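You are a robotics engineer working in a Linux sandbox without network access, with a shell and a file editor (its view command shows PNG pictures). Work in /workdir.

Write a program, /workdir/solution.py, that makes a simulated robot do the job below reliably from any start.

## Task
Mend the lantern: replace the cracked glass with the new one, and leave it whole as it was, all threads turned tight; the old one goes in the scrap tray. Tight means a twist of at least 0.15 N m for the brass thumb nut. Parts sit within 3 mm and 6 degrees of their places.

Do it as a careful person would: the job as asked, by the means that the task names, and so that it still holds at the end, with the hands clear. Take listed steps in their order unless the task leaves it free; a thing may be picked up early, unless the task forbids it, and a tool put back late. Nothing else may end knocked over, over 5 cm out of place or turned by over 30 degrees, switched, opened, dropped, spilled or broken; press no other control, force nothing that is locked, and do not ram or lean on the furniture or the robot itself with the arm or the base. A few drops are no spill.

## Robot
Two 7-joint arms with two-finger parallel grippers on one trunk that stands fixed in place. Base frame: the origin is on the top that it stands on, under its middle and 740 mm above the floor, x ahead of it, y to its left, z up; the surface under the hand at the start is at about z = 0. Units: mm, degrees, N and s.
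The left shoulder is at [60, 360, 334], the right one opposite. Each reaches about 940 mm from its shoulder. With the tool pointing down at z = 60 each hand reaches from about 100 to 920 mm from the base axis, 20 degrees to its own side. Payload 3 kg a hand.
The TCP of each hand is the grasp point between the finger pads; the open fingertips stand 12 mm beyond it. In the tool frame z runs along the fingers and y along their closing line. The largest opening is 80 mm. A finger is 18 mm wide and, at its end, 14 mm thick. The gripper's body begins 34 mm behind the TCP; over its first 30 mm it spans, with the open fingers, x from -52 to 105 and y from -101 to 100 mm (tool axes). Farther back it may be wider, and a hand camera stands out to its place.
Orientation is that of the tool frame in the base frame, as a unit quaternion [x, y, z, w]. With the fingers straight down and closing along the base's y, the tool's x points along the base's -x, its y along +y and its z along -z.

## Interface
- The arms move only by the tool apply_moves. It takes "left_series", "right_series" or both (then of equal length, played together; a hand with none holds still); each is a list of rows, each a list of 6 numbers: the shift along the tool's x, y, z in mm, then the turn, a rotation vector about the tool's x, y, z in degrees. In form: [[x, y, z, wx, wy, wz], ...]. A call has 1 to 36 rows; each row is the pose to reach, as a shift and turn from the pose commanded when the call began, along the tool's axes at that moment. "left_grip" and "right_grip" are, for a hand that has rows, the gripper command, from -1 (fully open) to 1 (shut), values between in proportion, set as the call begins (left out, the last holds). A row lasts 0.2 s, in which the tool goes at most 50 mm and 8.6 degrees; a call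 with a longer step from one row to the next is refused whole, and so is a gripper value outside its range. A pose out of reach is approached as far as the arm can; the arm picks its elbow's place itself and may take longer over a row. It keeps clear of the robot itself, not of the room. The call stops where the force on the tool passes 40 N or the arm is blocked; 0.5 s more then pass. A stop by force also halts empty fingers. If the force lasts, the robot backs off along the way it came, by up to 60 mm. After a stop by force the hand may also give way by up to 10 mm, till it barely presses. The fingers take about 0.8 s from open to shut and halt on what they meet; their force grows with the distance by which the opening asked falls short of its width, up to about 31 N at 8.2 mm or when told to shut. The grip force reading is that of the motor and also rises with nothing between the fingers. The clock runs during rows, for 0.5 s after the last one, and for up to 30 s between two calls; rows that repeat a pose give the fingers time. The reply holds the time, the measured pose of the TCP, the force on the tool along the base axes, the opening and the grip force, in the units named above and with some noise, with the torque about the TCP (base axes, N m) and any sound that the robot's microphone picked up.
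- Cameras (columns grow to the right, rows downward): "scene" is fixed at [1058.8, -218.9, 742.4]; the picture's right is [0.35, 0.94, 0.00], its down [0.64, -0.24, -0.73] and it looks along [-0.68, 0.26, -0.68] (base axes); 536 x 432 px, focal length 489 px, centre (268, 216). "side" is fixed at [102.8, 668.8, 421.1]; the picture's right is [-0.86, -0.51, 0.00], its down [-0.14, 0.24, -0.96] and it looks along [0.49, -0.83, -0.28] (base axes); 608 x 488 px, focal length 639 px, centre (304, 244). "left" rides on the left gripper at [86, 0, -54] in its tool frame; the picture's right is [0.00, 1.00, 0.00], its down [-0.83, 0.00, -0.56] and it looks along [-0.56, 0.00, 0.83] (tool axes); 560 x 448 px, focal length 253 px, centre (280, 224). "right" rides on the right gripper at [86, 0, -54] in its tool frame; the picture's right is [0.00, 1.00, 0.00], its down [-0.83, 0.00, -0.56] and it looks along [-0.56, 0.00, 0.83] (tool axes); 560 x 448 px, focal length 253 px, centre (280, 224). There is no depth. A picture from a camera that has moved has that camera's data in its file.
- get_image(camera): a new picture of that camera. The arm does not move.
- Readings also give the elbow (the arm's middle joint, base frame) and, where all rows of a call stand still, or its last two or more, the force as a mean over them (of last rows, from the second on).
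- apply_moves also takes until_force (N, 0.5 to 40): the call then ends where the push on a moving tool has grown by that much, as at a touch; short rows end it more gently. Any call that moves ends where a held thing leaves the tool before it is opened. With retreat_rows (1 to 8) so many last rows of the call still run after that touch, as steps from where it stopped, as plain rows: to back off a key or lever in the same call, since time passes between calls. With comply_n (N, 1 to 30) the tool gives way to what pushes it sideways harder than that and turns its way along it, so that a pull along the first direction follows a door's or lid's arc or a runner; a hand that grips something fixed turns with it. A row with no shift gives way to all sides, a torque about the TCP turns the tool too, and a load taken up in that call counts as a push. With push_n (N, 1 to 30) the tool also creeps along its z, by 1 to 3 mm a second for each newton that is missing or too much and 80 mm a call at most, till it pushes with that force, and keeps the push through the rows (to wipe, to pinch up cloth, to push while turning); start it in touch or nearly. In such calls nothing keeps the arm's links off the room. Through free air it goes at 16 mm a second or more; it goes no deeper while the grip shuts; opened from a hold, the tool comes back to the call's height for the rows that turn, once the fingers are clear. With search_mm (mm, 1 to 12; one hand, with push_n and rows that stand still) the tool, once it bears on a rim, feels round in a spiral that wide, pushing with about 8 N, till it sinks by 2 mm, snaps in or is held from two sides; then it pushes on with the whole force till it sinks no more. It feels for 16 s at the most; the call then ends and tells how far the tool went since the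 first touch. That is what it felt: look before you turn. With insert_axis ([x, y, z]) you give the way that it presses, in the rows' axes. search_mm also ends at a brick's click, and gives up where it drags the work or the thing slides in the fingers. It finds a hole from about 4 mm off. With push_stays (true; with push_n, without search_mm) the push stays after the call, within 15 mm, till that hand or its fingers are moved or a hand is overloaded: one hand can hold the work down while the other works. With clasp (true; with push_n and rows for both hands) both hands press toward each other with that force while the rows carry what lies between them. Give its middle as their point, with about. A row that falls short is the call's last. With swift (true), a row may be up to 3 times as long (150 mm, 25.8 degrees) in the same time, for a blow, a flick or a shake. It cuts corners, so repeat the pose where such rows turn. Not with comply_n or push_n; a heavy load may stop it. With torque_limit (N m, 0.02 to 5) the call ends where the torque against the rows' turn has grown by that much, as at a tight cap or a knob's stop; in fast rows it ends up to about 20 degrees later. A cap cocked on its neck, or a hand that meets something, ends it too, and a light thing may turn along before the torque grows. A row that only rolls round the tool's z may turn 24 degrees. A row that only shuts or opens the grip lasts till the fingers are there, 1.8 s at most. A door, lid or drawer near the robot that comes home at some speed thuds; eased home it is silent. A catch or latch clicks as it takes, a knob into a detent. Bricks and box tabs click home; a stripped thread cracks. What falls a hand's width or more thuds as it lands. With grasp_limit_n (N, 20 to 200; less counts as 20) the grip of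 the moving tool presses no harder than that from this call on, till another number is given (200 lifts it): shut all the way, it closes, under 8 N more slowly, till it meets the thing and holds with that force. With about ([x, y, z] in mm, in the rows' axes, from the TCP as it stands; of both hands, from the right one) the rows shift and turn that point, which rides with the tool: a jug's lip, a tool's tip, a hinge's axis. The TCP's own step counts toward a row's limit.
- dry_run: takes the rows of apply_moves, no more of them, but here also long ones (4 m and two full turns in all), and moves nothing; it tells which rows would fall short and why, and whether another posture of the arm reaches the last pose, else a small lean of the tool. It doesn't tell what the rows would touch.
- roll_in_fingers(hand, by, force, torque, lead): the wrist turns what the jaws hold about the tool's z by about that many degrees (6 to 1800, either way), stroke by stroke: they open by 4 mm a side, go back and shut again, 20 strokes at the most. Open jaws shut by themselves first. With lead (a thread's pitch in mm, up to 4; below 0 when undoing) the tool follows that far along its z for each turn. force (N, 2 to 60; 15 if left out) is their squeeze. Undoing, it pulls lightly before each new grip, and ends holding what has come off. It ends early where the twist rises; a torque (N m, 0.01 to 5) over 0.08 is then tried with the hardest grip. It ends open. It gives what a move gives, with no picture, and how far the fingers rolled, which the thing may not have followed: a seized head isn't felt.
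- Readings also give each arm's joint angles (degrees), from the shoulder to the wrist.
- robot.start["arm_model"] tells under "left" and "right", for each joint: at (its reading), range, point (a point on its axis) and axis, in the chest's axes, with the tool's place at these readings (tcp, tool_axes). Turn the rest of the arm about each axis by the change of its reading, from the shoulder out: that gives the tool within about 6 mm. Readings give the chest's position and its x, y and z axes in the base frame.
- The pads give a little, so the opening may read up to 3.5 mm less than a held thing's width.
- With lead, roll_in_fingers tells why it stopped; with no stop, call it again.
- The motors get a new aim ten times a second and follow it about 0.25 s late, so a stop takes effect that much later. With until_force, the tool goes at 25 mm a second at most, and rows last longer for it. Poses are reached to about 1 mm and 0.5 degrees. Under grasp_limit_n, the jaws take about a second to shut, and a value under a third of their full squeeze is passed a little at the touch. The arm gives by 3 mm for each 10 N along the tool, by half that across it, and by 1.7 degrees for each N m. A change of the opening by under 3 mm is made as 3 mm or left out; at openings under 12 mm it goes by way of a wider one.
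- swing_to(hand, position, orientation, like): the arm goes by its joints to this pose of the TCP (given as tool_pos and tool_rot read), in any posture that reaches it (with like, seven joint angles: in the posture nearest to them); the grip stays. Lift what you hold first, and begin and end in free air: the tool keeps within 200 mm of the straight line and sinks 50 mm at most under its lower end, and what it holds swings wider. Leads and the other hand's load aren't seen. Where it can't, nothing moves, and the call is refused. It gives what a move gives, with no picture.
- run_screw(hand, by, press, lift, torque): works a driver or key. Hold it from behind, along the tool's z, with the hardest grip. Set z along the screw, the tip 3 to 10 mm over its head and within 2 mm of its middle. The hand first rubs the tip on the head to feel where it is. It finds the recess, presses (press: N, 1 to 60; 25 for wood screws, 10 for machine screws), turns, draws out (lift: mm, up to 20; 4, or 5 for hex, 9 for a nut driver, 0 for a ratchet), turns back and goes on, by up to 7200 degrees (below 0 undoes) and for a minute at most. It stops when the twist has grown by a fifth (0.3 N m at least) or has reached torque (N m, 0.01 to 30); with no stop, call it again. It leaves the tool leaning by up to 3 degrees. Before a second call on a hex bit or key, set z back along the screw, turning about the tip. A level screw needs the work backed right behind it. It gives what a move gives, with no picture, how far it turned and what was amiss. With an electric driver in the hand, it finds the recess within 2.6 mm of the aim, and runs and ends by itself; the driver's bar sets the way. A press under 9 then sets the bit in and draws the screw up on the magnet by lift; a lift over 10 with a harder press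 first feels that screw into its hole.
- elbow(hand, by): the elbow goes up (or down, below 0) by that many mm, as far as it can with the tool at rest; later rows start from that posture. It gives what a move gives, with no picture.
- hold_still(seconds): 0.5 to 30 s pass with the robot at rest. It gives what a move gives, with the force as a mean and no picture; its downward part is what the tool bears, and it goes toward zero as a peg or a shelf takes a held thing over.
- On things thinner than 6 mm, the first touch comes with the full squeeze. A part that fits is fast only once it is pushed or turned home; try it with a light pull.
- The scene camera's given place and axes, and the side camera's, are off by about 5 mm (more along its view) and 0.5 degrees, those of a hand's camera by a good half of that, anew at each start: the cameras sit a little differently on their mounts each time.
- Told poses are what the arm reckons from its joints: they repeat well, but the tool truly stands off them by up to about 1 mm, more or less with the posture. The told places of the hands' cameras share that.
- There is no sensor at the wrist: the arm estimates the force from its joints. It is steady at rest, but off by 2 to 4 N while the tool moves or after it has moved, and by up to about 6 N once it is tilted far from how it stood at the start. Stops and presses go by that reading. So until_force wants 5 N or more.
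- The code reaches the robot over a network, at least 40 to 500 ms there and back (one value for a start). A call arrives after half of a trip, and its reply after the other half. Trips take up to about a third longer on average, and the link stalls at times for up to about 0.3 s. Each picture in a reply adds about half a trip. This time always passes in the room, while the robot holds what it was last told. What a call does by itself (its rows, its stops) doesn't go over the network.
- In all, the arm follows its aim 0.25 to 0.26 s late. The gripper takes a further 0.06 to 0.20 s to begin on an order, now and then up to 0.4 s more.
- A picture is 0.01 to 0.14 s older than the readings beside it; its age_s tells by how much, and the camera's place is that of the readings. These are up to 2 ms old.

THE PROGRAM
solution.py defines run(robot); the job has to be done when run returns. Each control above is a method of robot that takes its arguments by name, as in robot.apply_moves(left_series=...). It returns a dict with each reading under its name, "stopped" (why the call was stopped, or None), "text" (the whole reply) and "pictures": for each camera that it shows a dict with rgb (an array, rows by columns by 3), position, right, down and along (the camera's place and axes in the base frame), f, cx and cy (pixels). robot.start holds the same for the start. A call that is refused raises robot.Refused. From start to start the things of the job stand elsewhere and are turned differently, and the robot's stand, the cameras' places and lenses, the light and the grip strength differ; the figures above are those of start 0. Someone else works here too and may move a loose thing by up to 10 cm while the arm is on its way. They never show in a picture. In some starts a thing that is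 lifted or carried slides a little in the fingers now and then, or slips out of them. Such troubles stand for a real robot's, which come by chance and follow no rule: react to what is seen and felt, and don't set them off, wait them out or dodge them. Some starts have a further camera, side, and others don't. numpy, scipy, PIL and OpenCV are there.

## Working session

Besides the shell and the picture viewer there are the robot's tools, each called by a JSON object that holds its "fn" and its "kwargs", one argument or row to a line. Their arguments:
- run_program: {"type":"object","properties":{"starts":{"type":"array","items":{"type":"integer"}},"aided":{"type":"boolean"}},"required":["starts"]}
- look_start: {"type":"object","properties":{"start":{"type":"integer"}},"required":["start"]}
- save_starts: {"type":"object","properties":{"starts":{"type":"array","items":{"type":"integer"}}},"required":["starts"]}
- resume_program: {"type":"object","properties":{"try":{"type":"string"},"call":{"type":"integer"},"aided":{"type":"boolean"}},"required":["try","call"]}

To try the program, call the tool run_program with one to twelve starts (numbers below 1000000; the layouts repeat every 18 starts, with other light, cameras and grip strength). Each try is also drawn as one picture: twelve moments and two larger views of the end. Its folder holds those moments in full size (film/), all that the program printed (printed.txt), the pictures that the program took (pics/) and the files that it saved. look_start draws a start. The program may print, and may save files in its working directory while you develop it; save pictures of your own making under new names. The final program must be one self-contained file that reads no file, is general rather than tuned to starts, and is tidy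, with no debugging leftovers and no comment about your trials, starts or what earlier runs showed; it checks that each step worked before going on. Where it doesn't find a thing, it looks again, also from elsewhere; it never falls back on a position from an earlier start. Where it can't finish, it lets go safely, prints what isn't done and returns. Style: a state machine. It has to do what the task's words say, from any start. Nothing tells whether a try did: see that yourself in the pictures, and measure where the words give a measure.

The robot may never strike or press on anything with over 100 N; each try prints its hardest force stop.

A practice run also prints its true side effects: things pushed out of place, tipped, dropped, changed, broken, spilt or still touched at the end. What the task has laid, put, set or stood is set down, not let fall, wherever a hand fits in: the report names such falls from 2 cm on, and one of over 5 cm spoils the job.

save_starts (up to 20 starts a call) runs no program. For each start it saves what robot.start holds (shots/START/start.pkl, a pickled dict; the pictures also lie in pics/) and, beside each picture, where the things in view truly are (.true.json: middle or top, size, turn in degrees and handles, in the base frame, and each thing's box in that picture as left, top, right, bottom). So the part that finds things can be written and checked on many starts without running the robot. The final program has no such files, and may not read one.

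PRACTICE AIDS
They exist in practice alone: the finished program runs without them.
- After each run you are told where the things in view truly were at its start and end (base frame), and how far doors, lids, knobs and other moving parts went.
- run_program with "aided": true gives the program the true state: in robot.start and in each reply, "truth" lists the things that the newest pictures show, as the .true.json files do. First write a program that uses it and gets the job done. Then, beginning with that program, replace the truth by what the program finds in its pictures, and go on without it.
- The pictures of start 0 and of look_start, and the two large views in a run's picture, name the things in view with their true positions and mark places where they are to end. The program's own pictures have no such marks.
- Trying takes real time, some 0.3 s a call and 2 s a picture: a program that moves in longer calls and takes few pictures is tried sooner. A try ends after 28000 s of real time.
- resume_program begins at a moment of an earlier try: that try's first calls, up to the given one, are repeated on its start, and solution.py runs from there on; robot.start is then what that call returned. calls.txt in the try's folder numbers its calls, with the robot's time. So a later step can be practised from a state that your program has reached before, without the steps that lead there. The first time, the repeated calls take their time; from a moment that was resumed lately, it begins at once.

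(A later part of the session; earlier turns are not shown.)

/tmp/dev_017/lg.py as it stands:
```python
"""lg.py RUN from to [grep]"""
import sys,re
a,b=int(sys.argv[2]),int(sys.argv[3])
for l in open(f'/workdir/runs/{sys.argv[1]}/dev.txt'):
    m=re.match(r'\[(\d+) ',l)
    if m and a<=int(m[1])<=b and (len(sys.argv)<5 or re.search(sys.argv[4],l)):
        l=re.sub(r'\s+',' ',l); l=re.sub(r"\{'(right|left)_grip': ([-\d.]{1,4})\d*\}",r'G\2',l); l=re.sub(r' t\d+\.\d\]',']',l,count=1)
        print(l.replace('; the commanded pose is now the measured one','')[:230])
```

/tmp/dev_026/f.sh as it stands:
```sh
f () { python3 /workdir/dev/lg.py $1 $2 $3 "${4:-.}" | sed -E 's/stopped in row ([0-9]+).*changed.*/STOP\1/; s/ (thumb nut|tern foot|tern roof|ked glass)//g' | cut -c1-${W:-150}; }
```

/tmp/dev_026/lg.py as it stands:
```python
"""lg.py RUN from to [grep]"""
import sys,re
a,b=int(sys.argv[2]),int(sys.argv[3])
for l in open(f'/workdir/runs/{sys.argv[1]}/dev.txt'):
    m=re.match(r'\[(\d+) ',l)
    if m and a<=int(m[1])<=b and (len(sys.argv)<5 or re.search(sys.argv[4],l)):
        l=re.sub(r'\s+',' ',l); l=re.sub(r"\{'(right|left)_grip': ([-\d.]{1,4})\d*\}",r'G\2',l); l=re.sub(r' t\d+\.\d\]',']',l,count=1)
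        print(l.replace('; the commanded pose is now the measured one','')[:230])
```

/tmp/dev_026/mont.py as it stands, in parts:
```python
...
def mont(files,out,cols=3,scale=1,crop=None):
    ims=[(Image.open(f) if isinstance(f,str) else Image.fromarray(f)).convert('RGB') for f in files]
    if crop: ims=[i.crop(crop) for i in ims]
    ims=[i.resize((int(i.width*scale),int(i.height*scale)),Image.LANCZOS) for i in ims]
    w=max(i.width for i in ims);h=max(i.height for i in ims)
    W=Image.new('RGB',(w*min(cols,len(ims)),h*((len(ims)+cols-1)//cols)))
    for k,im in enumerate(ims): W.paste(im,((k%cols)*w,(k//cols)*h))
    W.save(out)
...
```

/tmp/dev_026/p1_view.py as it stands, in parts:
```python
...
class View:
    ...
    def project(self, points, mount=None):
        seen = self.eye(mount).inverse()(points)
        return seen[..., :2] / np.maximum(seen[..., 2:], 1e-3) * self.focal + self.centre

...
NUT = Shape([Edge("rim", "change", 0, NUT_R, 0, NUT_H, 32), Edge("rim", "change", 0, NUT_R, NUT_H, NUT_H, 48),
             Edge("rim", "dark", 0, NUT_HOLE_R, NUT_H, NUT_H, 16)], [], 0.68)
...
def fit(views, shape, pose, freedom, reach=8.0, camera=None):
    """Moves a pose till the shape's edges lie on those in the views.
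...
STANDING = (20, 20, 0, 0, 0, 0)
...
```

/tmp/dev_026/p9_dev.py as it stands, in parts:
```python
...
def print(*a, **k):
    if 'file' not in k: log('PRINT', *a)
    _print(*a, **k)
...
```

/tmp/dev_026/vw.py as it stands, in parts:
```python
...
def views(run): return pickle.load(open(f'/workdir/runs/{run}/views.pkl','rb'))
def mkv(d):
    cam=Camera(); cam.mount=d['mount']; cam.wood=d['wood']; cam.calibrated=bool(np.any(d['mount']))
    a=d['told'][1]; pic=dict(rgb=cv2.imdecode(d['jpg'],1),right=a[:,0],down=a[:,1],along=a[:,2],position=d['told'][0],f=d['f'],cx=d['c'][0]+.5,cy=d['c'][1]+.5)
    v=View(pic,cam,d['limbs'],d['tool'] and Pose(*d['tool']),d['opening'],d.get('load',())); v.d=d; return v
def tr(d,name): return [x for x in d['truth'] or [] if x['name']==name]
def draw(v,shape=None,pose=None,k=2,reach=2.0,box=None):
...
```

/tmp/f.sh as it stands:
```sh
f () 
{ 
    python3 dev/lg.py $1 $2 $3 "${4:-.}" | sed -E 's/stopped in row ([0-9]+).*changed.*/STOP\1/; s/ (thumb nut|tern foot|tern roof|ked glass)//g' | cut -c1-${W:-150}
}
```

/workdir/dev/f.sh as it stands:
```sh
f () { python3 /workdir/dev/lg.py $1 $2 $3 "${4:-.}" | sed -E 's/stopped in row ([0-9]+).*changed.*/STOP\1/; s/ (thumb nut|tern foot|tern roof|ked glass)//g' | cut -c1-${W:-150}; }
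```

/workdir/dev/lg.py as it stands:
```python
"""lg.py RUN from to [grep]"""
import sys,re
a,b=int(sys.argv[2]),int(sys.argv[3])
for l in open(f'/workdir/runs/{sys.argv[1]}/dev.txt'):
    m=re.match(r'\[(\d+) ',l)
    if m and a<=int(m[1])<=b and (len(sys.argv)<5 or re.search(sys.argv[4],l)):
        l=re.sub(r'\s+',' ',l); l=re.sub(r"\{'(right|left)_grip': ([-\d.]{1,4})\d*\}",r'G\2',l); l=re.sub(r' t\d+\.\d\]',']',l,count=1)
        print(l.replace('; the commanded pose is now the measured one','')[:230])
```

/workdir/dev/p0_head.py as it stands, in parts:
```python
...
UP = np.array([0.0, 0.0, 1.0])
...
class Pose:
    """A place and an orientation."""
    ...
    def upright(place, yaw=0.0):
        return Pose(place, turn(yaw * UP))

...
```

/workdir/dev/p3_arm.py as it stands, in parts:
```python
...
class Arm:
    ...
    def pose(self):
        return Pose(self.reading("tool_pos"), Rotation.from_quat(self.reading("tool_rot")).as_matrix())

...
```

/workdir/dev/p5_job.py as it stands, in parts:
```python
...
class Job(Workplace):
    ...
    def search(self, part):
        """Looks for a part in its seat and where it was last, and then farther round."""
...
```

```bash
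cd /workdir; cat dev/mont.py dev/ed.py dev/sh.py
```

```text
import sys
from PIL import Image
def mont(files,out,cols=3,scale=1,crop=None):
    ims=[(Image.open(f) if isinstance(f,str) else Image.fromarray(f)).convert('RGB') for f in files]
    if crop: ims=[i.crop(crop) for i in ims]
    ims=[i.resize((int(i.width*scale),int(i.height*scale)),Image.LANCZOS) for i in ims]
    w=max(i.width for i in ims);h=max(i.height for i in ims)
    W=Image.new('RGB',(w*min(cols,len(ims)),h*((len(ims)+cols-1)//cols)))
    for k,im in enumerate(ims): W.paste(im,((k%cols)*w,(k//cols)*h))
    W.save(out)
if __name__=='__main__':
    mont(sys.argv[4:],sys.argv[1],int(sys.argv[2]),float(sys.argv[3]))
def sub(p,a,b):
    p='/workdir/dev/'+{'0':'p0_head','1':'p1_view','2':'p2_find','3':'p3_arm','4':'p4_place','5':'p5_job','9':'p9_dev'}[p]+'.py'
    s=open(p).read(); assert s.count(a)==1,(p,a,s.count(a)); open(p,'w').write(s.replace(a,b))
def func(p,name,new):
    """replace a def (method or function) by new text"""
    import re
    p='/workdir/dev/'+{'0':'p0_head','1':'p1_view','2':'p2_find','3':'p3_arm','4':'p4_place','5':'p5_job','9':'p9_dev'}[p]+'.py'
    L=open(p).read().split('\n'); I=[i for i,l in enumerate(L) if re.match(r'\s*def '+name+r'\(',l)]; assert len(I)==1,(name,I)
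    i=I[0]; ind=len(L[i])-len(L[i].lstrip()); k=i+1
    while k<len(L) and (not L[k].strip() or len(L[k])-len(L[k].lstrip())>ind): k+=1
    while not L[k-1].strip(): k-=1
    if new.strip(): L[i:k]=new.strip('\n').split('\n')
    else: L[i:k+1]=[]
    open(p,'w').write('\n'.join(L))
"""sh.py RUN [pattern] : condensed log"""
import sys,re,glob
for d in sorted(glob.glob(f'/workdir/runs/{sys.argv[1]}*'),key=lambda d:int(d.split('start')[-1])):
    L=open(d+'/dev.txt').read().split('\n'); print('==',d.split('/')[-1])
    out=[]
    for l in L:
        m=re.match(r'\[(\d+) t([\d.]+)\] (STATE|PRINT|REFUSED) (.*)',l)
        if m and m[3]=='STATE': out.append(f"{m[4].split(' dry')[0].replace(' None','').lower().replace('cracked glass','old').replace('new glass','new').replace('put_aside','aside').replace('pick_up','pick').replace(' ',':')}@{m[1]}")
        elif m: out.append(f"\n !{m[1]} {re.sub(r'  +',' ',m[4].replace('INJECTED DROP','INJ').replace('the ',''))[:70]} |")
        elif 'Error' in l: out.append('\n   '+l[:200])
    print('  ',' '.join(out),L[-2][:14])
```

```bash
cd /workdir; cat > /tmp/a.py <<'E'
import sys; sys.path.insert(0,'/workdir/dev')
from vw import *
V=views('028_start144')
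ims=[]
for d in V:
    if 205<=d['call']<=255 or 565<=d['call']<=600:
        v=mkv(d); t=tr(d,'thumb nut')
        print(d['n'],d['call'],d['state'],[(x['centre'],x.get('tilt')) for x in t])
E
python3 /tmp/a.py
```

```text
33 205 ('SEARCH', 'nut') []
34 208 ('SEARCH', 'nut') []
35 211 ('SEARCH', 'nut') []
36 223 ('PICK_UP', 'nut') []
37 226 ('PUT_ASIDE', 'nut') []
38 232 ('PUT_ASIDE', 'nut') []
39 237 ('SEARCH', 'nut') []
40 240 ('SEARCH', 'nut') []
41 243 ('SEARCH', 'nut') []
42 246 ('SEARCH', 'nut') []
43 249 ('SEARCH', 'nut') []
44 252 ('SEARCH', 'nut') []
45 255 ('UNSCREW', 'nut') []
103 565 ('SEARCH', 'roof') []
104 569 ('PICK_UP', 'nut') []
105 572 ('PICK_UP', 'nut') []
106 577 ('PICK_UP', 'nut') []
107 583 ('SEARCH', 'nut') []
108 586 ('SEARCH', 'nut') []
109 589 ('SEARCH', 'nut') []
110 592 ('SEARCH', 'nut') []
111 595 ('SEARCH', 'nut') []
112 598 ('SEARCH', 'nut') []
```

```bash
cd /workdir; cat > /tmp/a.py <<'E'
import sys; sys.path.insert(0,'/workdir/dev')
from vw import *
V=views('028_start144')
ims=[]
def crop(n,p,r=45,k=4):
    v=mkv(V[n]); c=v.project(np.array(p,float)).astype(int)
    im=cv2.copyMakeBorder(v.rgb.astype('u1'),r,r,r,r,0)
    c=np.clip(c,0,[559,447])
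    im=cv2.resize(im[c[1]:c[1]+2*r,c[0]:c[0]+2*r],None,fx=k,fy=k,interpolation=cv2.INTER_CUBIC); cv2.putText(im,str(n),(5,20),0,.7,(255,255,255),2); return im
for n in (33,34,35): ims.append(crop(n,(352.9,165.5,12.8),30,6))
for n in (38,104,105,106,110,111): ims.append(crop(n,(414,117.6,6),45,4))
mont(ims,'/tmp/o.png',3)
E
python3 /tmp/a.py
```

```text
(no output)
```

View /tmp/o.png

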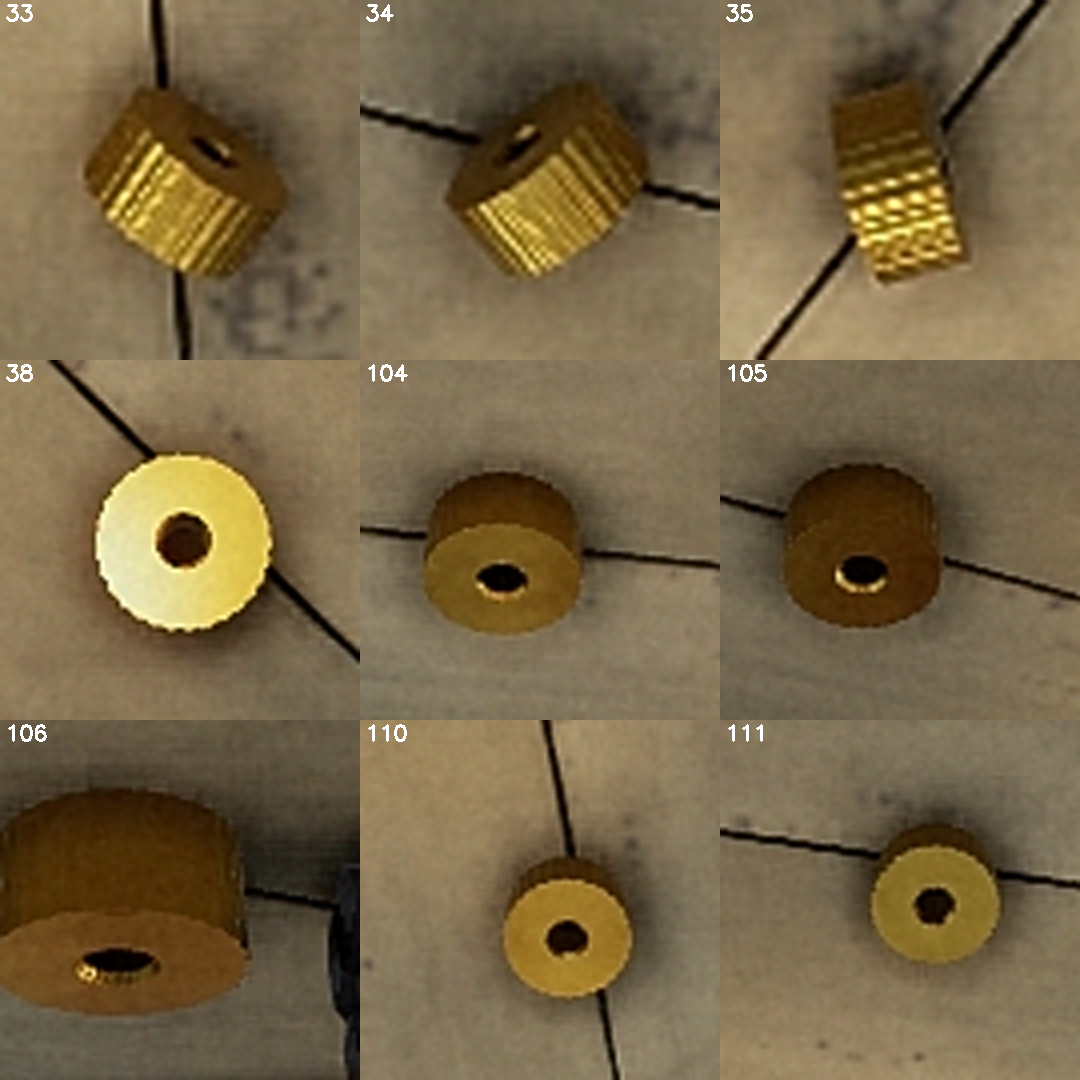

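```bash
cd /workdir; . dev/f.sh; W=200 f 028_start144 375 392 "fit|STATE" | head; cat > /tmp/a.py <<'E'
import sys; sys.path.insert(0,'/workdir/dev')
from vw import *
V=views('028_start141')
for d in V:
    if d['state'][1]=='nut' and d['state'][0] in('PICK_UP','PUT_ASIDE','SEARCH'): print(d['n'],d['call'],d['state'],end='; ')
E
python3 /tmp/a.py; W=200 f 028_start141 0 2000 "fit NUT|STATE" | grep -A6 "PICK_UP nut" | head -40
```

```text
[379] fit NUT [63] [427.4 -71.8 155.5] y-191.1 t0.2 d[0.2 0.5 0.6] s0.98 ok 
[379] STATE PUT_ASIDE nut dry 23 real 634 cpu 13 
[383] fit NUT [64] [352.5 184.1 25.7] y85.9 t0.5 d[-0.6 0. 0. ] s1.00 ok 
[389] fit NUT [65] [353. 184.2 0. ] y85.9 t0.0 d[0.3 0.1 0. ] s0.95 ok 
[389] STATE PICK_UP roof dry 24 real 660 cpu 15 
[392] fit LANTERN [66] [388.7 -32.6 0. ] y-226.6 t0.0 d[0.3 0.3 0. ] s0.73 ok 
27 153 ('PUT_ASIDE', 'nut'); 28 159 ('PUT_ASIDE', 'nut'); 48 282 ('PUT_ASIDE', 'nut'); 49 288 ('PUT_ASIDE', 'nut'); 72 390 ('PICK_UP', 'nut'); 73 395 ('PICK_UP', 'nut'); 74 400 ('PICK_UP', 'nut'); 97 575 ('PICK_UP', 'nut'); 98 580 ('PICK_UP', 'nut'); 99 586 ('PICK_UP', 'nut'); [387] STATE PICK_UP nut dry 22 real 638 cpu 16 
[390] fit NUT [72] [664.5 -90.5 0. ] y0.1 t0.0 d[0. 0.3 0. ] s0.95 ok [582.0, 27.0, 6.0] y-146.0 t0 | [665.0, -91.0, 6.0] y44.0 t0 
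[395] fit NUT [73] [664.8 -90.8 0. ] y0.1 t0.0 d[ 0.4 -0.3 0. ] s1.00 ok [582.0, 27.0, 6.0] y-146.0 t0 | [665.0, -91.0, 6.0] y44.0 t0 
[400] fit NUT [74] [664.5 -90.3 16.1] y-35.9 t0.2 d[ 0.1 -0.2 0.3] s0.98 ok [582.0, 27.0, 6.0] y-146.0 t0 | [665.0, -90.0, 22.0] y44.0 t0 
[400] STATE SET_NUT nut dry 23 real 652 cpu 16 
[409] fit NUT [77] [422.7 -66.5 161.5] y-9.8 t0.2 d[ 0.2 -0.3 -0.2] s0.98 ok [582.0, 27.0, 6.0] y-146.0 t0 | [423.0, -67.0, 167.0] y70.0 t1 
[414] fit NUT [78] [422. -67.1 137.6] y-9.8 t0.1 d[-0.1 0.1 -0.2] s1.00 ok [582.0, 27.0, 6.0] y-146.0 t0 | [422.0, -67.0, 143.0] y70.0 t0 
--
[572] STATE PICK_UP nut dry 25 real 970 cpu 18 
[575] fit NUT [97] [581.9 27.9 0. ] y-167.4 t0.0 d[0.4 0.9 0. ] s0.95 ok [582.0, 27.0, 6.0] y-146.0 t0 | [421.0, -64.0, 137.0] y53.0 t0 
[580] fit NUT [98] [582.8 28. 0. ] y-167.4 t0.0 d[0.9 0.1 0. ] s1.00 ok [582.0, 27.0, 6.0] y-146.0 t0 | [421.0, -64.0, 137.0] y53.0 t0 
[586] fit NUT [99] [582.7 28. 16.4] y12.3 t0.2 d[-0.1 -0.2 -0. ] s1.00 ok [582.0, 27.0, 22.0] y-146.0 t0 | [421.0, -64.0, 137.0] y53.0 t0 
[586] STATE SET_NUT nut dry 26 real 984 cpu 18 
[595] fit NUT [102] [ 496.3 -141.8 161.8] y-192.1 t0.3 d[ 0.4 0.3 -0. ] s1.00 ok [498.0, -142.0, 168.0] y10.0 t0 | [421.0, -64.0, 137.0] y53.0 t0 
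[601] fit NUT [103] [ 496.6 -144.2 137.8] y-192.3 t0.6 d[0.4 0. 0.6] s1.00 ok [497.0, -145.0, 143.0] y10.0 t0 | [420.0, -66.0, 137.0] y54.0 t0 
```

```bash
cd /workdir; cat > /tmp/a.py <<'E'
import sys; sys.path.insert(0,'/workdir/dev')
from vw import *
V=views('028_start141'); W=views('028_start144')
ims=[]
def crop(V,n,p,r=45,k=4,dr=True):
    v=mkv(V[n]); c=v.project(np.array(p,float)+6*UP).astype(int)
    res=fit([v],NUT,Pose.upright(p),STANDING,6.0); print(n,res.pose.place,res.support,res.good)
    im=draw(v,NUT,res.pose,k) if dr else draw(v,k=k)
    im=cv2.copyMakeBorder(im,r*k,r*k,r*k,r*k,0)
    im=im[c[1]*k:(c[1]+2*r)*k,c[0]*k:(c[0]+2*r)*k].copy(); cv2.putText(im,str(n),(5,20),0,.7,(255,255,255),2); return im
for n in (49,72,73): ims.append(crop(V,n,(664.5,-90.5,0)))
for n in (38,104,105,106,110,111): ims.append(crop(W,n,(414,117.6,0)))
mont(ims,'/tmp/o.png',3)
E
python3 /tmp/a.py
```

```text
49 [664.7 -91.2   0. ] 0.9615384615384616 False
72 [664.5 -90.5   0. ] 0.9375 True
73 [664.8 -90.8   0. ] 1.0 True
38 [414.  117.5   0. ] 0.0 False
104 [412.2 118.3   0. ] 0.25 False
105 [415.5 121.1   0. ] 0.0 False
106 [416.2 115.7   0. ] 0.125 False
110 [407.3 119.1   0. ] 0.375 False
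111 [407.  119.5   0. ] 0.5625 False
```

View /tmp/o.png

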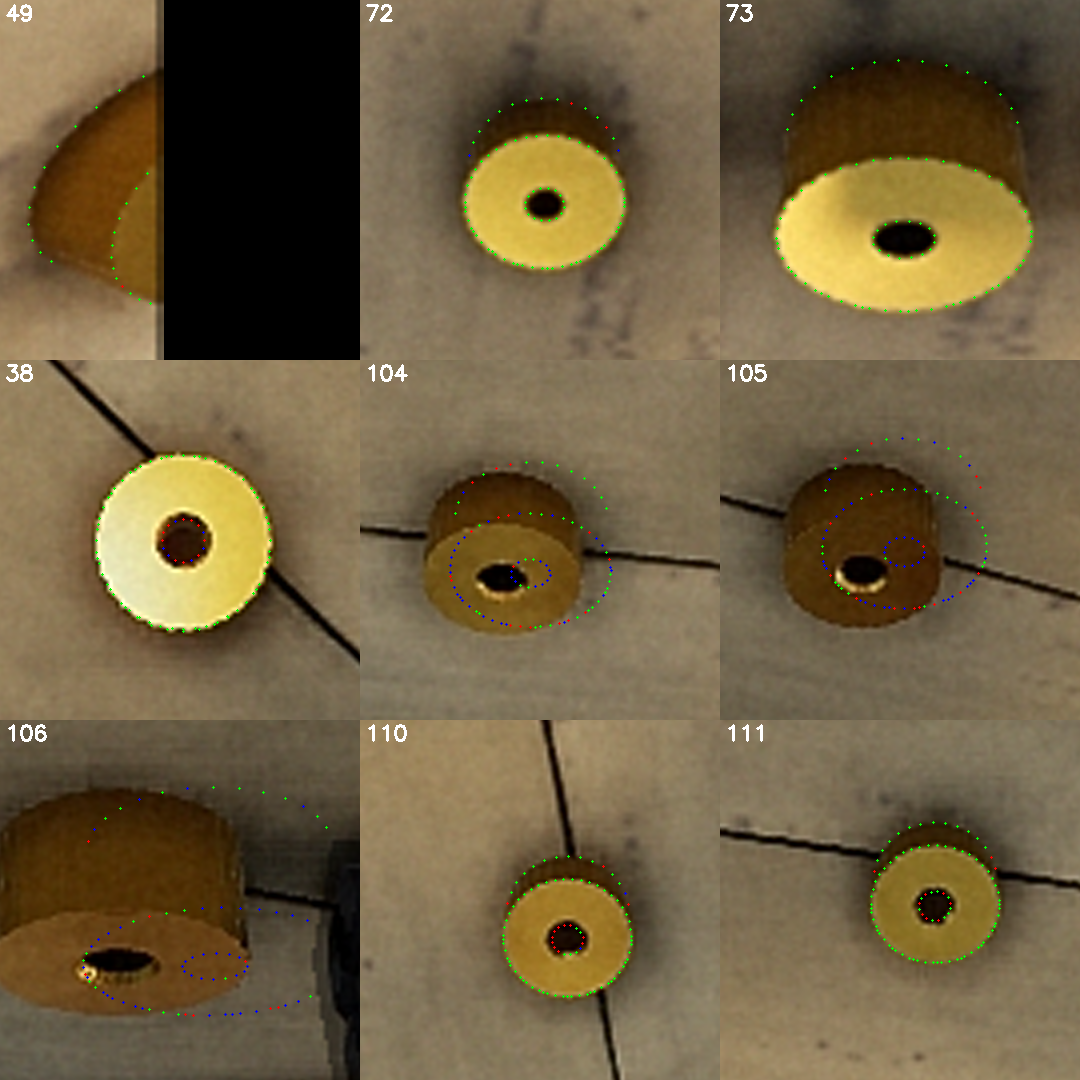

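```bash
cd /workdir; cat > dev/slips.py <<'E'
import glob,re,sys
n=0;ns=0
for d in sorted(glob.glob('/workdir/runs/0*')):
    try: L=[l for l in open(d+'/dev.txt') if 'PRINT' in l]
    except: continue
    n+=1; out=[]
    for i,l in enumerate(L):
        if ('left the fingers' in l and not (i and 'INJ' in L[i-1])) or 'slid' in l:
            nx=next((x for x in L[i+1:i+3] if 'noted' in x),'') if 'left' in l else ''
            m=re.search(r'noted \D+ (\w+) \[(.*?)\] tilt (\d+)',nx)
            out.append(l.split('PRINT ')[1].strip().replace('the ','').replace(' left fingers','')+(f' ->{m[1]} z{float(m[2].split()[2]):.0f} t{m[3]}' if m else ''))
    if out: ns+=1; print(d[-12:],' | '.join(out), '' if 'mended' in L[-1] else 'FAIL')
print(ns,'of',n)
E
python3 dev/slips.py
```

```text
/023_start10 SEAT_GLASS: new glass has slid in fingers FAIL
s/023_start7 SEAT_ROOF: roof ->TABLE z2 t0 
/024_start52 PUT_ASIDE: roof ->ASTRAY z48 t138 
/024_start53 PUT_ASIDE: roof ->ASTRAY z130 t0 
026_start115 PUT_ASIDE: nut ->TABLE z6 t0 FAIL
/026_start60 SET_NUT: nut ->TABLE z6 t0 
/026_start79 PUT_ASIDE: nut ->TABLE z6 t0 FAIL
028_start142 PICK_UP: nut ->TABLE z6 t0 | SET_NUT: nut ->TABLE z6 t0 | SET_NUT: nut ->ASTRAY z13 t87 | PUT_ASIDE: nut ->TABLE z6 t0 FAIL
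028_start144 PUT_ASIDE: nut ->ASTRAY z13 t88 | PUT_ASIDE: nut ->TABLE z6 t0 FAIL
028_start146 PICK_UP: cracked glass ->LANTERN z73 t1 FAIL
028_start151 SEAT_ROOF: roof ->TABLE z2 t0 | SEAT_ROOF: roof has slid in fingers 
11 of 58
```

```bash
cd /workdir; python3 dev/sh.py 028 > /tmp/s028.txt; for s in 140 143 151 169 187 205; do awk "/== 028_start$s/{f=1;print;next} /^==/{f=0} f" /tmp/s028.txt | cut -c1-260 | head -24; done
```

```text
== 028_start140
   survey@0 unscrew:nut@24 aside:nut@185 
 !189 INJ nut [323.4, 204.2, 65.7] | 
 !190 PUT_ASIDE: nut left fingers | search:nut@192 
 !226 noted nut TABLE [322.3 203.4 6. ] tilt 0 axis 0 thumb nut [426.0, -71. | unscrew:nut@226 aside:nut@353 pick:roof@362 aside:roof@376 pick:old@385 scrap:old@398 pick:new@409 seat_glass:new@423 pick:roof@434 seat_roof:roof@448 pick:nut@464 
 !472 PICK_UP: nut has moved | pick:nut@474 set_nut:nut@487 tighten:nut@503 pick:nut@710 set_nut:nut@724 tighten:nut@740 
 !1009 TIGHTEN: nut does not get tight | tighten:nut@1011 inspect@1028 done@1037 
 !1037 The lantern is mended, and cracked glass is in tray. | [1037 t1669.9]
== 028_start143
   survey@0 unscrew:nut@24 aside:nut@183 
 !187 INJ nut [320.1, 5.5, 238.4] | 
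 !188 PUT_ASIDE: nut left fingers | search:nut@190 
 !208 noted nut ASTRAY [322. 14.7 137. ] tilt 0 axis 0 thumb nut [356.0, -73 | pick:nut@208 aside:nut@221 unscrew:nut@230 aside:nut@357 pick:roof@366 aside:roof@377 
 !381 INJ roof [316.7, 45.2, 222.3] | 
 !382 PUT_ASIDE: roof left fingers | search:roof@384 
 !402 noted roof ASTRAY [299.5 25.9 68. ] tilt 74 axis 77 tern roof [306.0,  | pick:roof@402 aside:roof@415 
 !427 PUT_ASIDE: right arm did not get there: out of reach | pick:old@429 
 !493 PICK_UP: right arm finds no way | pick:old@495 
 !559 PICK_UP: right arm finds no way | pick:old@561 
 !625 PICK_UP: right arm finds no way | pick:old@626 
 !690 PICK_UP: right arm finds no way | pick:old@691 
 !755 PICK_UP: right arm finds no way | pick:old@756 
 !820 PICK_UP: right arm finds no way | pick:old@821 
 !885 PICK_UP: right arm finds no way | pick:old@886 
 !887 Not done: cracked glass is not in its place; new glass is not in its p | [887 t626.9] P
== 028_start151
   survey@0 unscrew:nut@90 aside:nut@232 unscrew:nut@242 aside:nut@404 pick:roof@415 aside:roof@427 pick:old@438 aside:old@452 pick:old@461 scrap:old@484 pick:new@494 seat_glass:new@510 pick:roof@611 seat_roof:roof@625 
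 !627 SEAT_ROOF: roof left fingers | search:roof@629 
 !647 noted roof TABLE [489.2 -95.3 1.5] tilt 0 axis 0 tern roof [490.0, -95 | pick:roof@647 seat_roof:roof@663 
 !681 SEAT_ROOF: roof has slid in fingers | aside:roof@682 pick:roof@693 seat_roof:roof@706 pick:nut@730 set_nut:nut@742 tighten:nut@759 pick:nut@932 
 !940 PICK_UP: right arm did not get there: stopped in row 2 (right hand): a | pick:nut@942 set_nut:nut@952 
 !1037 SET_NUT: right arm did not get there: out of reach | set_nut:nut@1038 tighten:nut@1133 
 !1317 TIGHTEN: right arm did not get there: out of reach | inspect@1319 done@1597 
 !1597 The lantern is mended, and cracked glass is in tray. | [1597 t2189.6]
== 028_start169
   survey@0 unscrew:nut@99 aside:nut@225 unscrew:nut@235 aside:nut@397 pick:roof@408 aside:roof@420 pick:old@431 aside:old@444 pick:old@453 scrap:old@478 pick:new@488 seat_glass:new@504 pick:roof@604 seat_roof:roof@618 pick:nut@642 set_nut:nut@654 tighten:nut@
 !1214 The lantern is mended, and cracked glass is in tray. | [1214 t1582.2]
== 028_start187
   survey@0 unscrew:nut@90 aside:nut@216 unscrew:nut@226 aside:nut@390 pick:roof@400 aside:roof@414 pick:old@423 
 !431 PICK_UP: lantern is not where it was | look_again@432 pick:old@511 aside:old@523 pick:old@532 scrap:old@555 pick:new@565 seat_glass:new@583 pick:roof@684 seat_roof:roof@697 pick:nut@721 set_nut:nut@735 tighten:nut@752 pick:nut@949 set_nut:nut@963 tighten
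 !1335 The lantern is mended, and cracked glass is in tray. | [1335 t1384.3]
== 028_start205
   survey@0 unscrew:nut@90 aside:nut@216 unscrew:nut@226 aside:nut@389 pick:roof@399 aside:roof@413 pick:old@424 
 !434 PICK_UP: lantern is not where it was | look_again@435 pick:old@514 aside:old@528 pick:old@537 scrap:old@562 pick:new@573 seat_glass:new@591 
 !689 SEAT_GLASS: new glass does not go into its place | aside:new@690 pick:new@700 seat_glass:new@714 pick:roof@728 seat_roof:roof@742 pick:nut@768 set_nut:nut@782 tighten:nut@797 pick:nut@1022 set_nut:nut@1036 tighten:nut@1063 inspect@1442 done@1664 
 !1664 The lantern is mended, and cracked glass is in tray. | [1664 t1992.3]
```

```bash
cd /workdir; . dev/f.sh; W=190 f 028_start143 412 440 | head -40; echo; W=170 f 028_start140 464 474; W=170 f 028_start140 740 1030 "TWIST|fit NUT|PRINT" | head -70
```

```text
[412] r 2 [307.7 60.2 78.1] y-103.2 tilt37.1 F[-1.3, -0.5, -0.7] Tz0.08 w60.0 g0.1 
[413] r 1 G1.0 [306.8 60.5 78.3] y-103.2 tilt37.1 F[-1.7, -2.9, -1.9] Tz0.1 w27.5 g33.2 
[414] r 32 {'until_force': 12.0} [306.2 59.7 232.6] y-103.2 tilt36.9 F[-2.1, -2.1, -2.3] Tz-0.01 w27.5 g33.0 
[415] fit ROOF [67] [297.8 23.3 222.3] y27.2 t74.4 d[-0.8 -0.4 0.5] s0.00 BAD [305.0, 54.0, 232.0] y164.0 t74 
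[415] best_fit 9 of 33 
[415] fit ROOF [67] [300.2 29.8 207.5] y-1.7 t54.5 d[-0.2 -1.3 -0.3] s0.08 BAD [305.0, 54.0, 232.0] y164.0 t74 
[415] STATE PUT_ASIDE roof dry 27 real 640 cpu 16 
[416] dry r 29/36 at [264. 174. 67.] y111 roll-41 to [246. 157. 38.] y94 the other arm 
[417] dry r 26/36 at [212. 155. 87.] y132 roll-59 to [246. 157. 38.] y94 the other arm 
[418] dry r 27/36 at [254. 148. 89.] y111 roll-41 to [246. 157. 38.] y94 the other arm 
[420] r 36 [307.1 116.8 100. ] y-238.8 tilt22.2 F[0.6, -3.0, -2.8] Tz-0.05 w27.5 g33.2 
[421] r 11 [246.4 157.7 63.8] y-266.0 tilt36.9 F[-0.4, -2.5, -3.0] Tz-0.02 w27.5 g33.0 
[422] fit ROOF [68] [246.9 158.8 25.2] y-162.7 t0.3 d[ 0.8 1.3 -0.3] s0.00 BAD [247.0, 159.0, 58.0] y-6.0 t0 
[422] best_fit 19 of 33 
[422] fit ROOF [68] [247.9 143.6 26. ] y-169.9 t13.7 d[ 0.8 -0.5 0.8] s0.07 BAD [247.0, 159.0, 58.0] y-6.0 t0 
[423] r 2 [246.5 157.6 63.8] y-266.0 tilt36.9 F[-0.5, -2.5, -2.9] Tz-0.01 w27.5 g33.2 
[424] r 6 {'until_force': 7.0} [246.3 157.1 48.2] y-266.0 tilt36.9 F[-1.4, -3.3, -1.4] Tz0.09 w27.5 g32.9 
[425] r 15 {'until_force': 6.0} [246.5 157.9 38.3] y-265.9 tilt36.8 F[-1.1, -1.3, -0.8] Tz0.0 w27.5 g33.1 STOP13
[426] r 1 G-0.1 [246.5 157.9 38.3] y-265.9 tilt36.8 F[-0.9, -1.6, -0.2] Tz-0.02 w47.5 g0.1 
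[427] r 9 [244.4 182.8 73. ] y-265.9 tilt36.8 F[-0.3, -3.1, -0.2] Tz-0.06 w47.5 g0.0 ['right hand out of reach, approached as far as the arm can: row 5 (row 5: the arm would meet the other a
[427] PRINT PUT_ASIDE: the right arm did not get there: out of reach 
[428] r 1 G-0.4 [244.5 182.7 72.9] y-265.9 tilt36.8 F[-0.2, -3.0, -0.4] Tz-0.06 w57.5 g0.0 
[429] r 3 {'until_force': 15.0} [244.4 182.7 72.9] y-265.9 tilt36.8 F[-0.2, -3.2, -0.3] Tz-0.06 w57.5 g0.1 ['right hand out of reach, approached as far as the arm can: row 1 (row 1: the arm 
[429] STATE PICK_UP cracked glass dry 31 real 667 cpu 17 
[430] dry r 0/22 at [244. 183. 112.] y94 roll-23 to [318. -35. 115.] y157 the other arm 
[431] dry r 0/23 at [244. 183. 112.] y94 roll-23 to [318. -35. 115.] y157 the other arm 
[432] dry r 0/23 at [244. 183. 112.] y94 roll-23 to [318. -35. 115.] y157 the other arm 
[433] dry r 0/24 at [244. 183. 112.] y94 roll-23 to [318. -35. 115.] y157 the other arm 
[434] dry r 0/28 at [244. 183. 112.] y94 roll-23 to [318. -35. 115.] y157 the other arm 
[435] dry r 0/28 at [244. 183. 112.] y94 roll-23 to [318. -35. 115.] y157 the other arm 
[436] dry r 0/30 at [244. 183. 112.] y94 roll-23 to [318. -35. 115.] y157 the other arm 
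[437] dry r 0/30 at [244. 183. 112.] y94 roll-23 to [318. -35. 115.] y157 the other arm 
[438] dry r 0/29 at [244. 183. 112.] y94 roll-23 to [318. -35. 115.] y-23 the other arm 
[439] dry r 0/29 at [244. 183. 112.] y94 roll-23 to [318. -35. 115.] y-23 the other arm 
[440] dry r 0/29 at [244. 183. 112.] y94 roll-23 to [318. -35. 115.] y-23 the other arm 

[464] r 9 [384.1 -37.5 253.3] y48.2 tilt0.1 F[1.9, -0.2, 0.2] Tz0.13 w47.6 g0.0 
[464] STATE PICK_UP nut dry 42 real 865 cpu 15 
[466] r 16 G-0.1 [321.1 202.6 90.8] y53.3 tilt0.4 F[1.1, -0.3, 1.8] Tz0.08 w43.5 g0.1 
[467] fit NUT [79] [322.4 203.2 0. ] y0.0 t0.0 d[ 0.1 -0.2 0. ] s0.99 ok [505.0, 96.0, 6.0] y104.0 t0 | [323.0, 204.0, 6.0] y-61.0 t0 
[468] r 2 [322.9 203.8 90. ] y53.3 tilt0.3 F[1.1, -0.8, 0.7] Tz0.05 w43.5 g0.0 
[469] r 2 [322. 203.5 90.1] y52.8 tilt0.5 F[1.3, -0.5, 1.6] Tz0.04 w43.5 g0.0 
[470] r 2 [322.1 202.2 90.1] y52.8 tilt0.4 F[1.9, 0.2, 1.3] Tz0.09 w43.5 g0.0 
[471] r 16 {'until_force': 7.0} [323. 202.9 15.4] y52.8 tilt0.4 F[0.5, -1.3, 0.8] Tz0.16 w43.5 g0.1 
[472] fit NUT [80] [322.3 200.4 0. ] y0.0 t0.0 d[-0.1 -2.8 0. ] s0.06 BAD [505.0, 96.0, 6.0] y104.0 t0 | [330.0, 153.0, 6.0] y-63.0 t0 
[472] guesses nut [80] ['[331.7 152. 6. ] t0 s1.00'] [505.0, 96.0, 6.0] y104.0 t0 | [330.0, 153.0, 6.0] y-63.0 t0 
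[472] fit NUT [80] [329.8 152.1 0. ] y0.0 t0.0 d[-1.9 0.1 0. ] s0.99 ok [505.0, 96.0, 6.0] y104.0 t0 | [330.0, 153.0, 6.0] y-63.0 t0 
[472] PRINT PICK_UP: the nut has moved 
[473] r 1 G-0.3 [323. 203. 15.6] y52.8 tilt0.4 F[0.5, -1.3, 0.8] Tz0.17 w53.6 g0.0 
[474] r 3 {'until_force': 15.0} [322.8 203.2 24.9] y52.8 tilt0.4 F[1.2, -0.8, 0.5] Tz0.16 w53.6 g0.1 
[474] STATE PICK_UP nut dry 43 real 877 cpu 15 
[747] fit NUT [124, 125] [424.4 -73. 137. ] y-220.7 t0.0 d[-0. 0.3 -0. ] s0.97 ok [425.0, -73.0, 143.0] y-91.0 t0 | [341.0, -1.0, 137.0] y-168.0 t0 
[764] fit NUT [126, 127] [424.9 -73.1 136.6] y-221.0 t0.0 d[ 0.5 -0. -0.4] s0.98 ok [425.0, -73.0, 143.0] y-7.0 t0 | [342.0, -1.0, 137.0] y-168.0 t0 
[771] TWIST 0.01 
[775] fit NUT [128, 129] [424.8 -73. 136.5] y-220.2 t0.0 d[-0.1 0.1 -0.1] s1.00 ok [425.0, -73.0, 143.0] y-30.0 t0 | [342.0, -1.0, 137.0] y-168.0 t0 
[788] TWIST 0.0 
[792] fit NUT [130, 131] [424.7 -72.8 135.9] y-220.3 t0.0 d[-0.1 0.2 -0.6] s1.00 ok [425.0, -73.0, 142.0] y168.0 t0 | [342.0, -1.0, 137.0] y-168.0 t0 
[803] TWIST 0.0 
[807] fit NUT [132, 133] [424.8 -72.9 135.3] y-220.4 t0.0 d[ 0.1 -0.1 -0.6] s0.99 ok [425.0, -73.0, 142.0] y-24.0 t0 | [342.0, -1.0, 137.0] y-168.0 t0 
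[825] fit NUT [134, 135] [425.2 -72.6 134.6] y-221.0 t0.0 d[ 0.4 0.2 -0.6] s0.99 ok [426.0, -73.0, 141.0] y57.0 t0 | [342.0, -1.0, 137.0] y-168.0 t0 
[843] fit NUT [136, 137] [425.8 -71.8 133.8] y-221.0 t0.0 d[ 0.6 0.9 -0.8] s0.97 ok [426.0, -72.0, 140.0] y148.0 t0 | [342.0, -1.0, 137.0] y-168.0 t0 
[861] fit NUT [138, 139] [425.6 -71.6 133. ] y-219.8 t0.0 d[-0.3 0.2 -0.8] s0.96 ok [426.0, -72.0, 139.0] y-122.0 t0 | [342.0, -1.0, 137.0] y-168.0 t0 
[879] fit NUT [140, 141] [425.5 -72. 132. ] y-219.5 t0.0 d[-0.1 -0.4 -1.1] s0.97 ok [426.0, -72.0, 139.0] y-33.0 t0 | [342.0, -1.0, 137.0] y-168.0 t0 
[888] fit NUT [142, 143] [425.7 -72.2 132.3] y-220.4 t0.0 d[ 0.2 -0.2 0.3] s0.96 ok [426.0, -72.0, 138.0] y-98.0 t0 | [342.0, -1.0, 137.0] y-168.0 t0 
[897] fit NUT [144, 145] [425.7 -71.8 132. ] y-220.5 t0.0 d[ 0. 0.4 -0.3] s0.96 ok [426.0, -72.0, 138.0] y-167.0 t0 | [342.0, -1.0, 137.0] y-168.0 t0 
[906] fit NUT [146, 147] [425.8 -71.4 131.8] y-220.4 t0.0 d[ 0.1 0.4 -0.3] s0.99 ok [426.0, -72.0, 138.0] y127.0 t0 | [342.0, -1.0, 137.0] y-168.0 t0 
[913] fit NUT [148, 149] [425.9 -71. 131.3] y-219.9 t0.0 d[ 0.1 0.3 -0.4] s0.96 ok [426.0, -71.0, 138.0] y56.0 t0 | [342.0, -1.0, 137.0] y-167.0 t0 
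[922] fit NUT [150, 151] [426.1 -71.3 131.3] y-219.6 t0.0 d[ 0.1 -0.2 -0. ] s0.96 ok [426.0, -71.0, 138.0] y-10.0 t0 | [342.0, -1.0, 137.0] y-167.0 t0 
[931] fit NUT [152, 153] [426.1 -71.2 131.1] y-219.7 t0.0 d[ 0. 0. -0.2] s0.84 ok [427.0, -71.0, 137.0] y-79.0 t0 | [342.0, -1.0, 137.0] y-167.0 t0 
[938] TWIST 0.16 
[942] fit NUT [154, 155] [426.1 -71.7 131.3] y-219.9 t0.0 d[ 0. -0.5 0.2] s0.84 ok [426.0, -72.0, 137.0] y-106.0 t0 | [342.0, -1.0, 137.0] y-168.0 t0 
[949] TWIST 0.19 
[953] fit NUT [156, 157] [426.4 -71.2 131.5] y-220.4 t0.0 d[0.3 0.5 0.2] s0.92 ok [426.0, -71.0, 137.0] y-106.0 t0 | [342.0, 0.0, 137.0] y-168.0 t0 
[960] TWIST 0.17 
[964] fit NUT [158, 159] [426.3 -71.2 131.3] y-219.7 t0.0 d[-0.1 -0. -0.2] s0.93 ok [427.0, -71.0, 137.0] y-106.0 t0 | [342.0, 0.0, 137.0] y-168.0 t0 
[969] TWIST 0.18 
[973] fit NUT [160, 161] [426.1 -71.3 131.4] y-219.7 t0.0 d[-0.2 -0.1 0.1] s0.94 ok [427.0, -71.0, 137.0] y-106.0 t0 | [343.0, 0.0, 137.0] y-168.0 t0 
[980] TWIST 0.1 
[984] fit NUT [162, 163] [426.1 -71.1 131.2] y-219.9 t0.0 d[ 0. 0.2 -0.1] s0.94 ok [427.0, -71.0, 137.0] y-107.0 t0 | [343.0, 0.0, 137.0] y-168.0 t0 
[991] TWIST 0.12 
[995] fit NUT [164, 165] [426. -71.3 131.4] y-219.6 t0.0 d[-0.2 -0.1 0.1] s0.94 ok [427.0, -71.0, 137.0] y-107.0 t0 | [343.0, 0.0, 137.0] y-168.0 t0 
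[1002] TWIST 0.14 
[1006] fit NUT [166, 167] [426. -71.2 131.2] y-219.9 t0.0 d[ 0. 0. -0.1] s0.94 ok [427.0, -71.0, 137.0] y-107.0 t0 | [343.0, 0.0, 137.0] y-168.0 t0 
[1009] PRINT TIGHTEN: the nut does not get tight 
[1018] fit NUT [169, 170] [426.1 -71.5 131.2] y-220.5 t0.0 d[-0. 0.3 -0.1] s0.96 ok [427.0, -71.0, 137.0] y-107.0 t0 | [343.0, 0.0, 137.0] y-168.0 t0 
[1026] TWIST 0.25 
```

```bash
cd /workdir; . dev/f.sh; W=150 f 028_start140 932 962 "^.{1,8} +r |TWIST"; echo; W=150 f 028_start140 1019 1028 "^.{1,8} +r |TWIST";  W=190 f 028_start140 0 40 "fit NUT"; W=190 f 028_start140 226 245 "fit NUT"; W=190 f 028_start140 690 710 "fit NUT|TWIST"; grep -h TWIST runs/02[4-8]*/dev.txt | awk '{print $NF}' | sort -n | uniq -c | tr '\n' ';'
```

```text
[938] TWIST 0.16 
[949] TWIST 0.19 
[960] TWIST 0.17 

[1026] TWIST 0.25 
[33] fit NUT [11, 12] [349.2 2.9 131.3] y-224.8 t0.0 d[-0.2 -0.2 0.3] s0.99 ok [428.0, -74.0, 137.0] y135.0 t0 | [350.0, 3.0, 137.0] y135.0 t0 
[226] fit NUT [33, 34, 35] [322.3 203.4 -0.3] y0.0 t0.0 d[ 0.1 0.4 -2. ] s0.93 ok [426.0, -71.0, 137.0] y139.0 t0 | [323.0, 204.0, 6.0] y-61.0 t0 
[226] fit NUT [33, 34, 35] [322.3 203.4 -0.3] y0.0 t0.0 d[ 0.1 0.6 -2. ] s0.93 ok [426.0, -71.0, 137.0] y139.0 t0 | [323.0, 204.0, 6.0] y-61.0 t0 
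[226] fit NUT [33, 34, 35] [322.3 203.4 -0.3] y0.0 t0.0 d[ 0.1 -0.5 -0.3] s0.93 ok [426.0, -71.0, 137.0] y139.0 t0 | [323.0, 204.0, 6.0] y-61.0 t0 
[233] fit NUT [37, 38] [425.5 -71.1 130.8] y-221.8 t0.0 d[ 0.1 0.6 -0.2] s0.97 ok [426.0, -71.0, 137.0] y139.0 t0 | [323.0, 204.0, 6.0] y-61.0 t0 
[692] fit NUT [111, 112] [340.9 -1.9 131.4] y-220.8 t0.0 d[-0. -0. -0.2] s0.98 ok [505.0, 96.0, 6.0] y104.0 t0 | [342.0, -1.0, 138.0] y-105.0 t0 
[697] TWIST 0.0 
[701] fit NUT [113, 114] [340.7 -1.8 131.5] y-220.9 t0.0 d[-0.2 0.1 0.1] s0.99 ok [505.0, 96.0, 6.0] y104.0 t0 | [342.0, -1.0, 137.0] y-159.0 t0 
[708] TWIST 0.29 
      1 -0.11;      1 -0.09;      1 -0.05;      1 -0.04;     11 -0.03;     14 -0.02;     19 -0.01;     81 0.0;     26 0.01;     22 0.02;      4 0.03;      1 0.04;      1 0.05;      1 0.06;      1 0.07;      1 0.08;      1 0.1;      1 0.12;      1 0.14;      2 0.16;      2 0.17;      1 0.18;      1 0.19;      2 0.21;      2 0.22;      2 0.24;      4 0.25;      1 0.28;      6 0.29;      1 0.3;      4 0.31;      1 0.32;      3 0.33;      3 0.35;      3 0.36;      6 0.37;      2 0.38;      2 0.39;      6 0.41;      2 0.42;      3 0.43;      3 0.44;      1 0.45;      1 0.46;      6 0.47;      1 0.5;      2 0.51;      1 0.69;
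```

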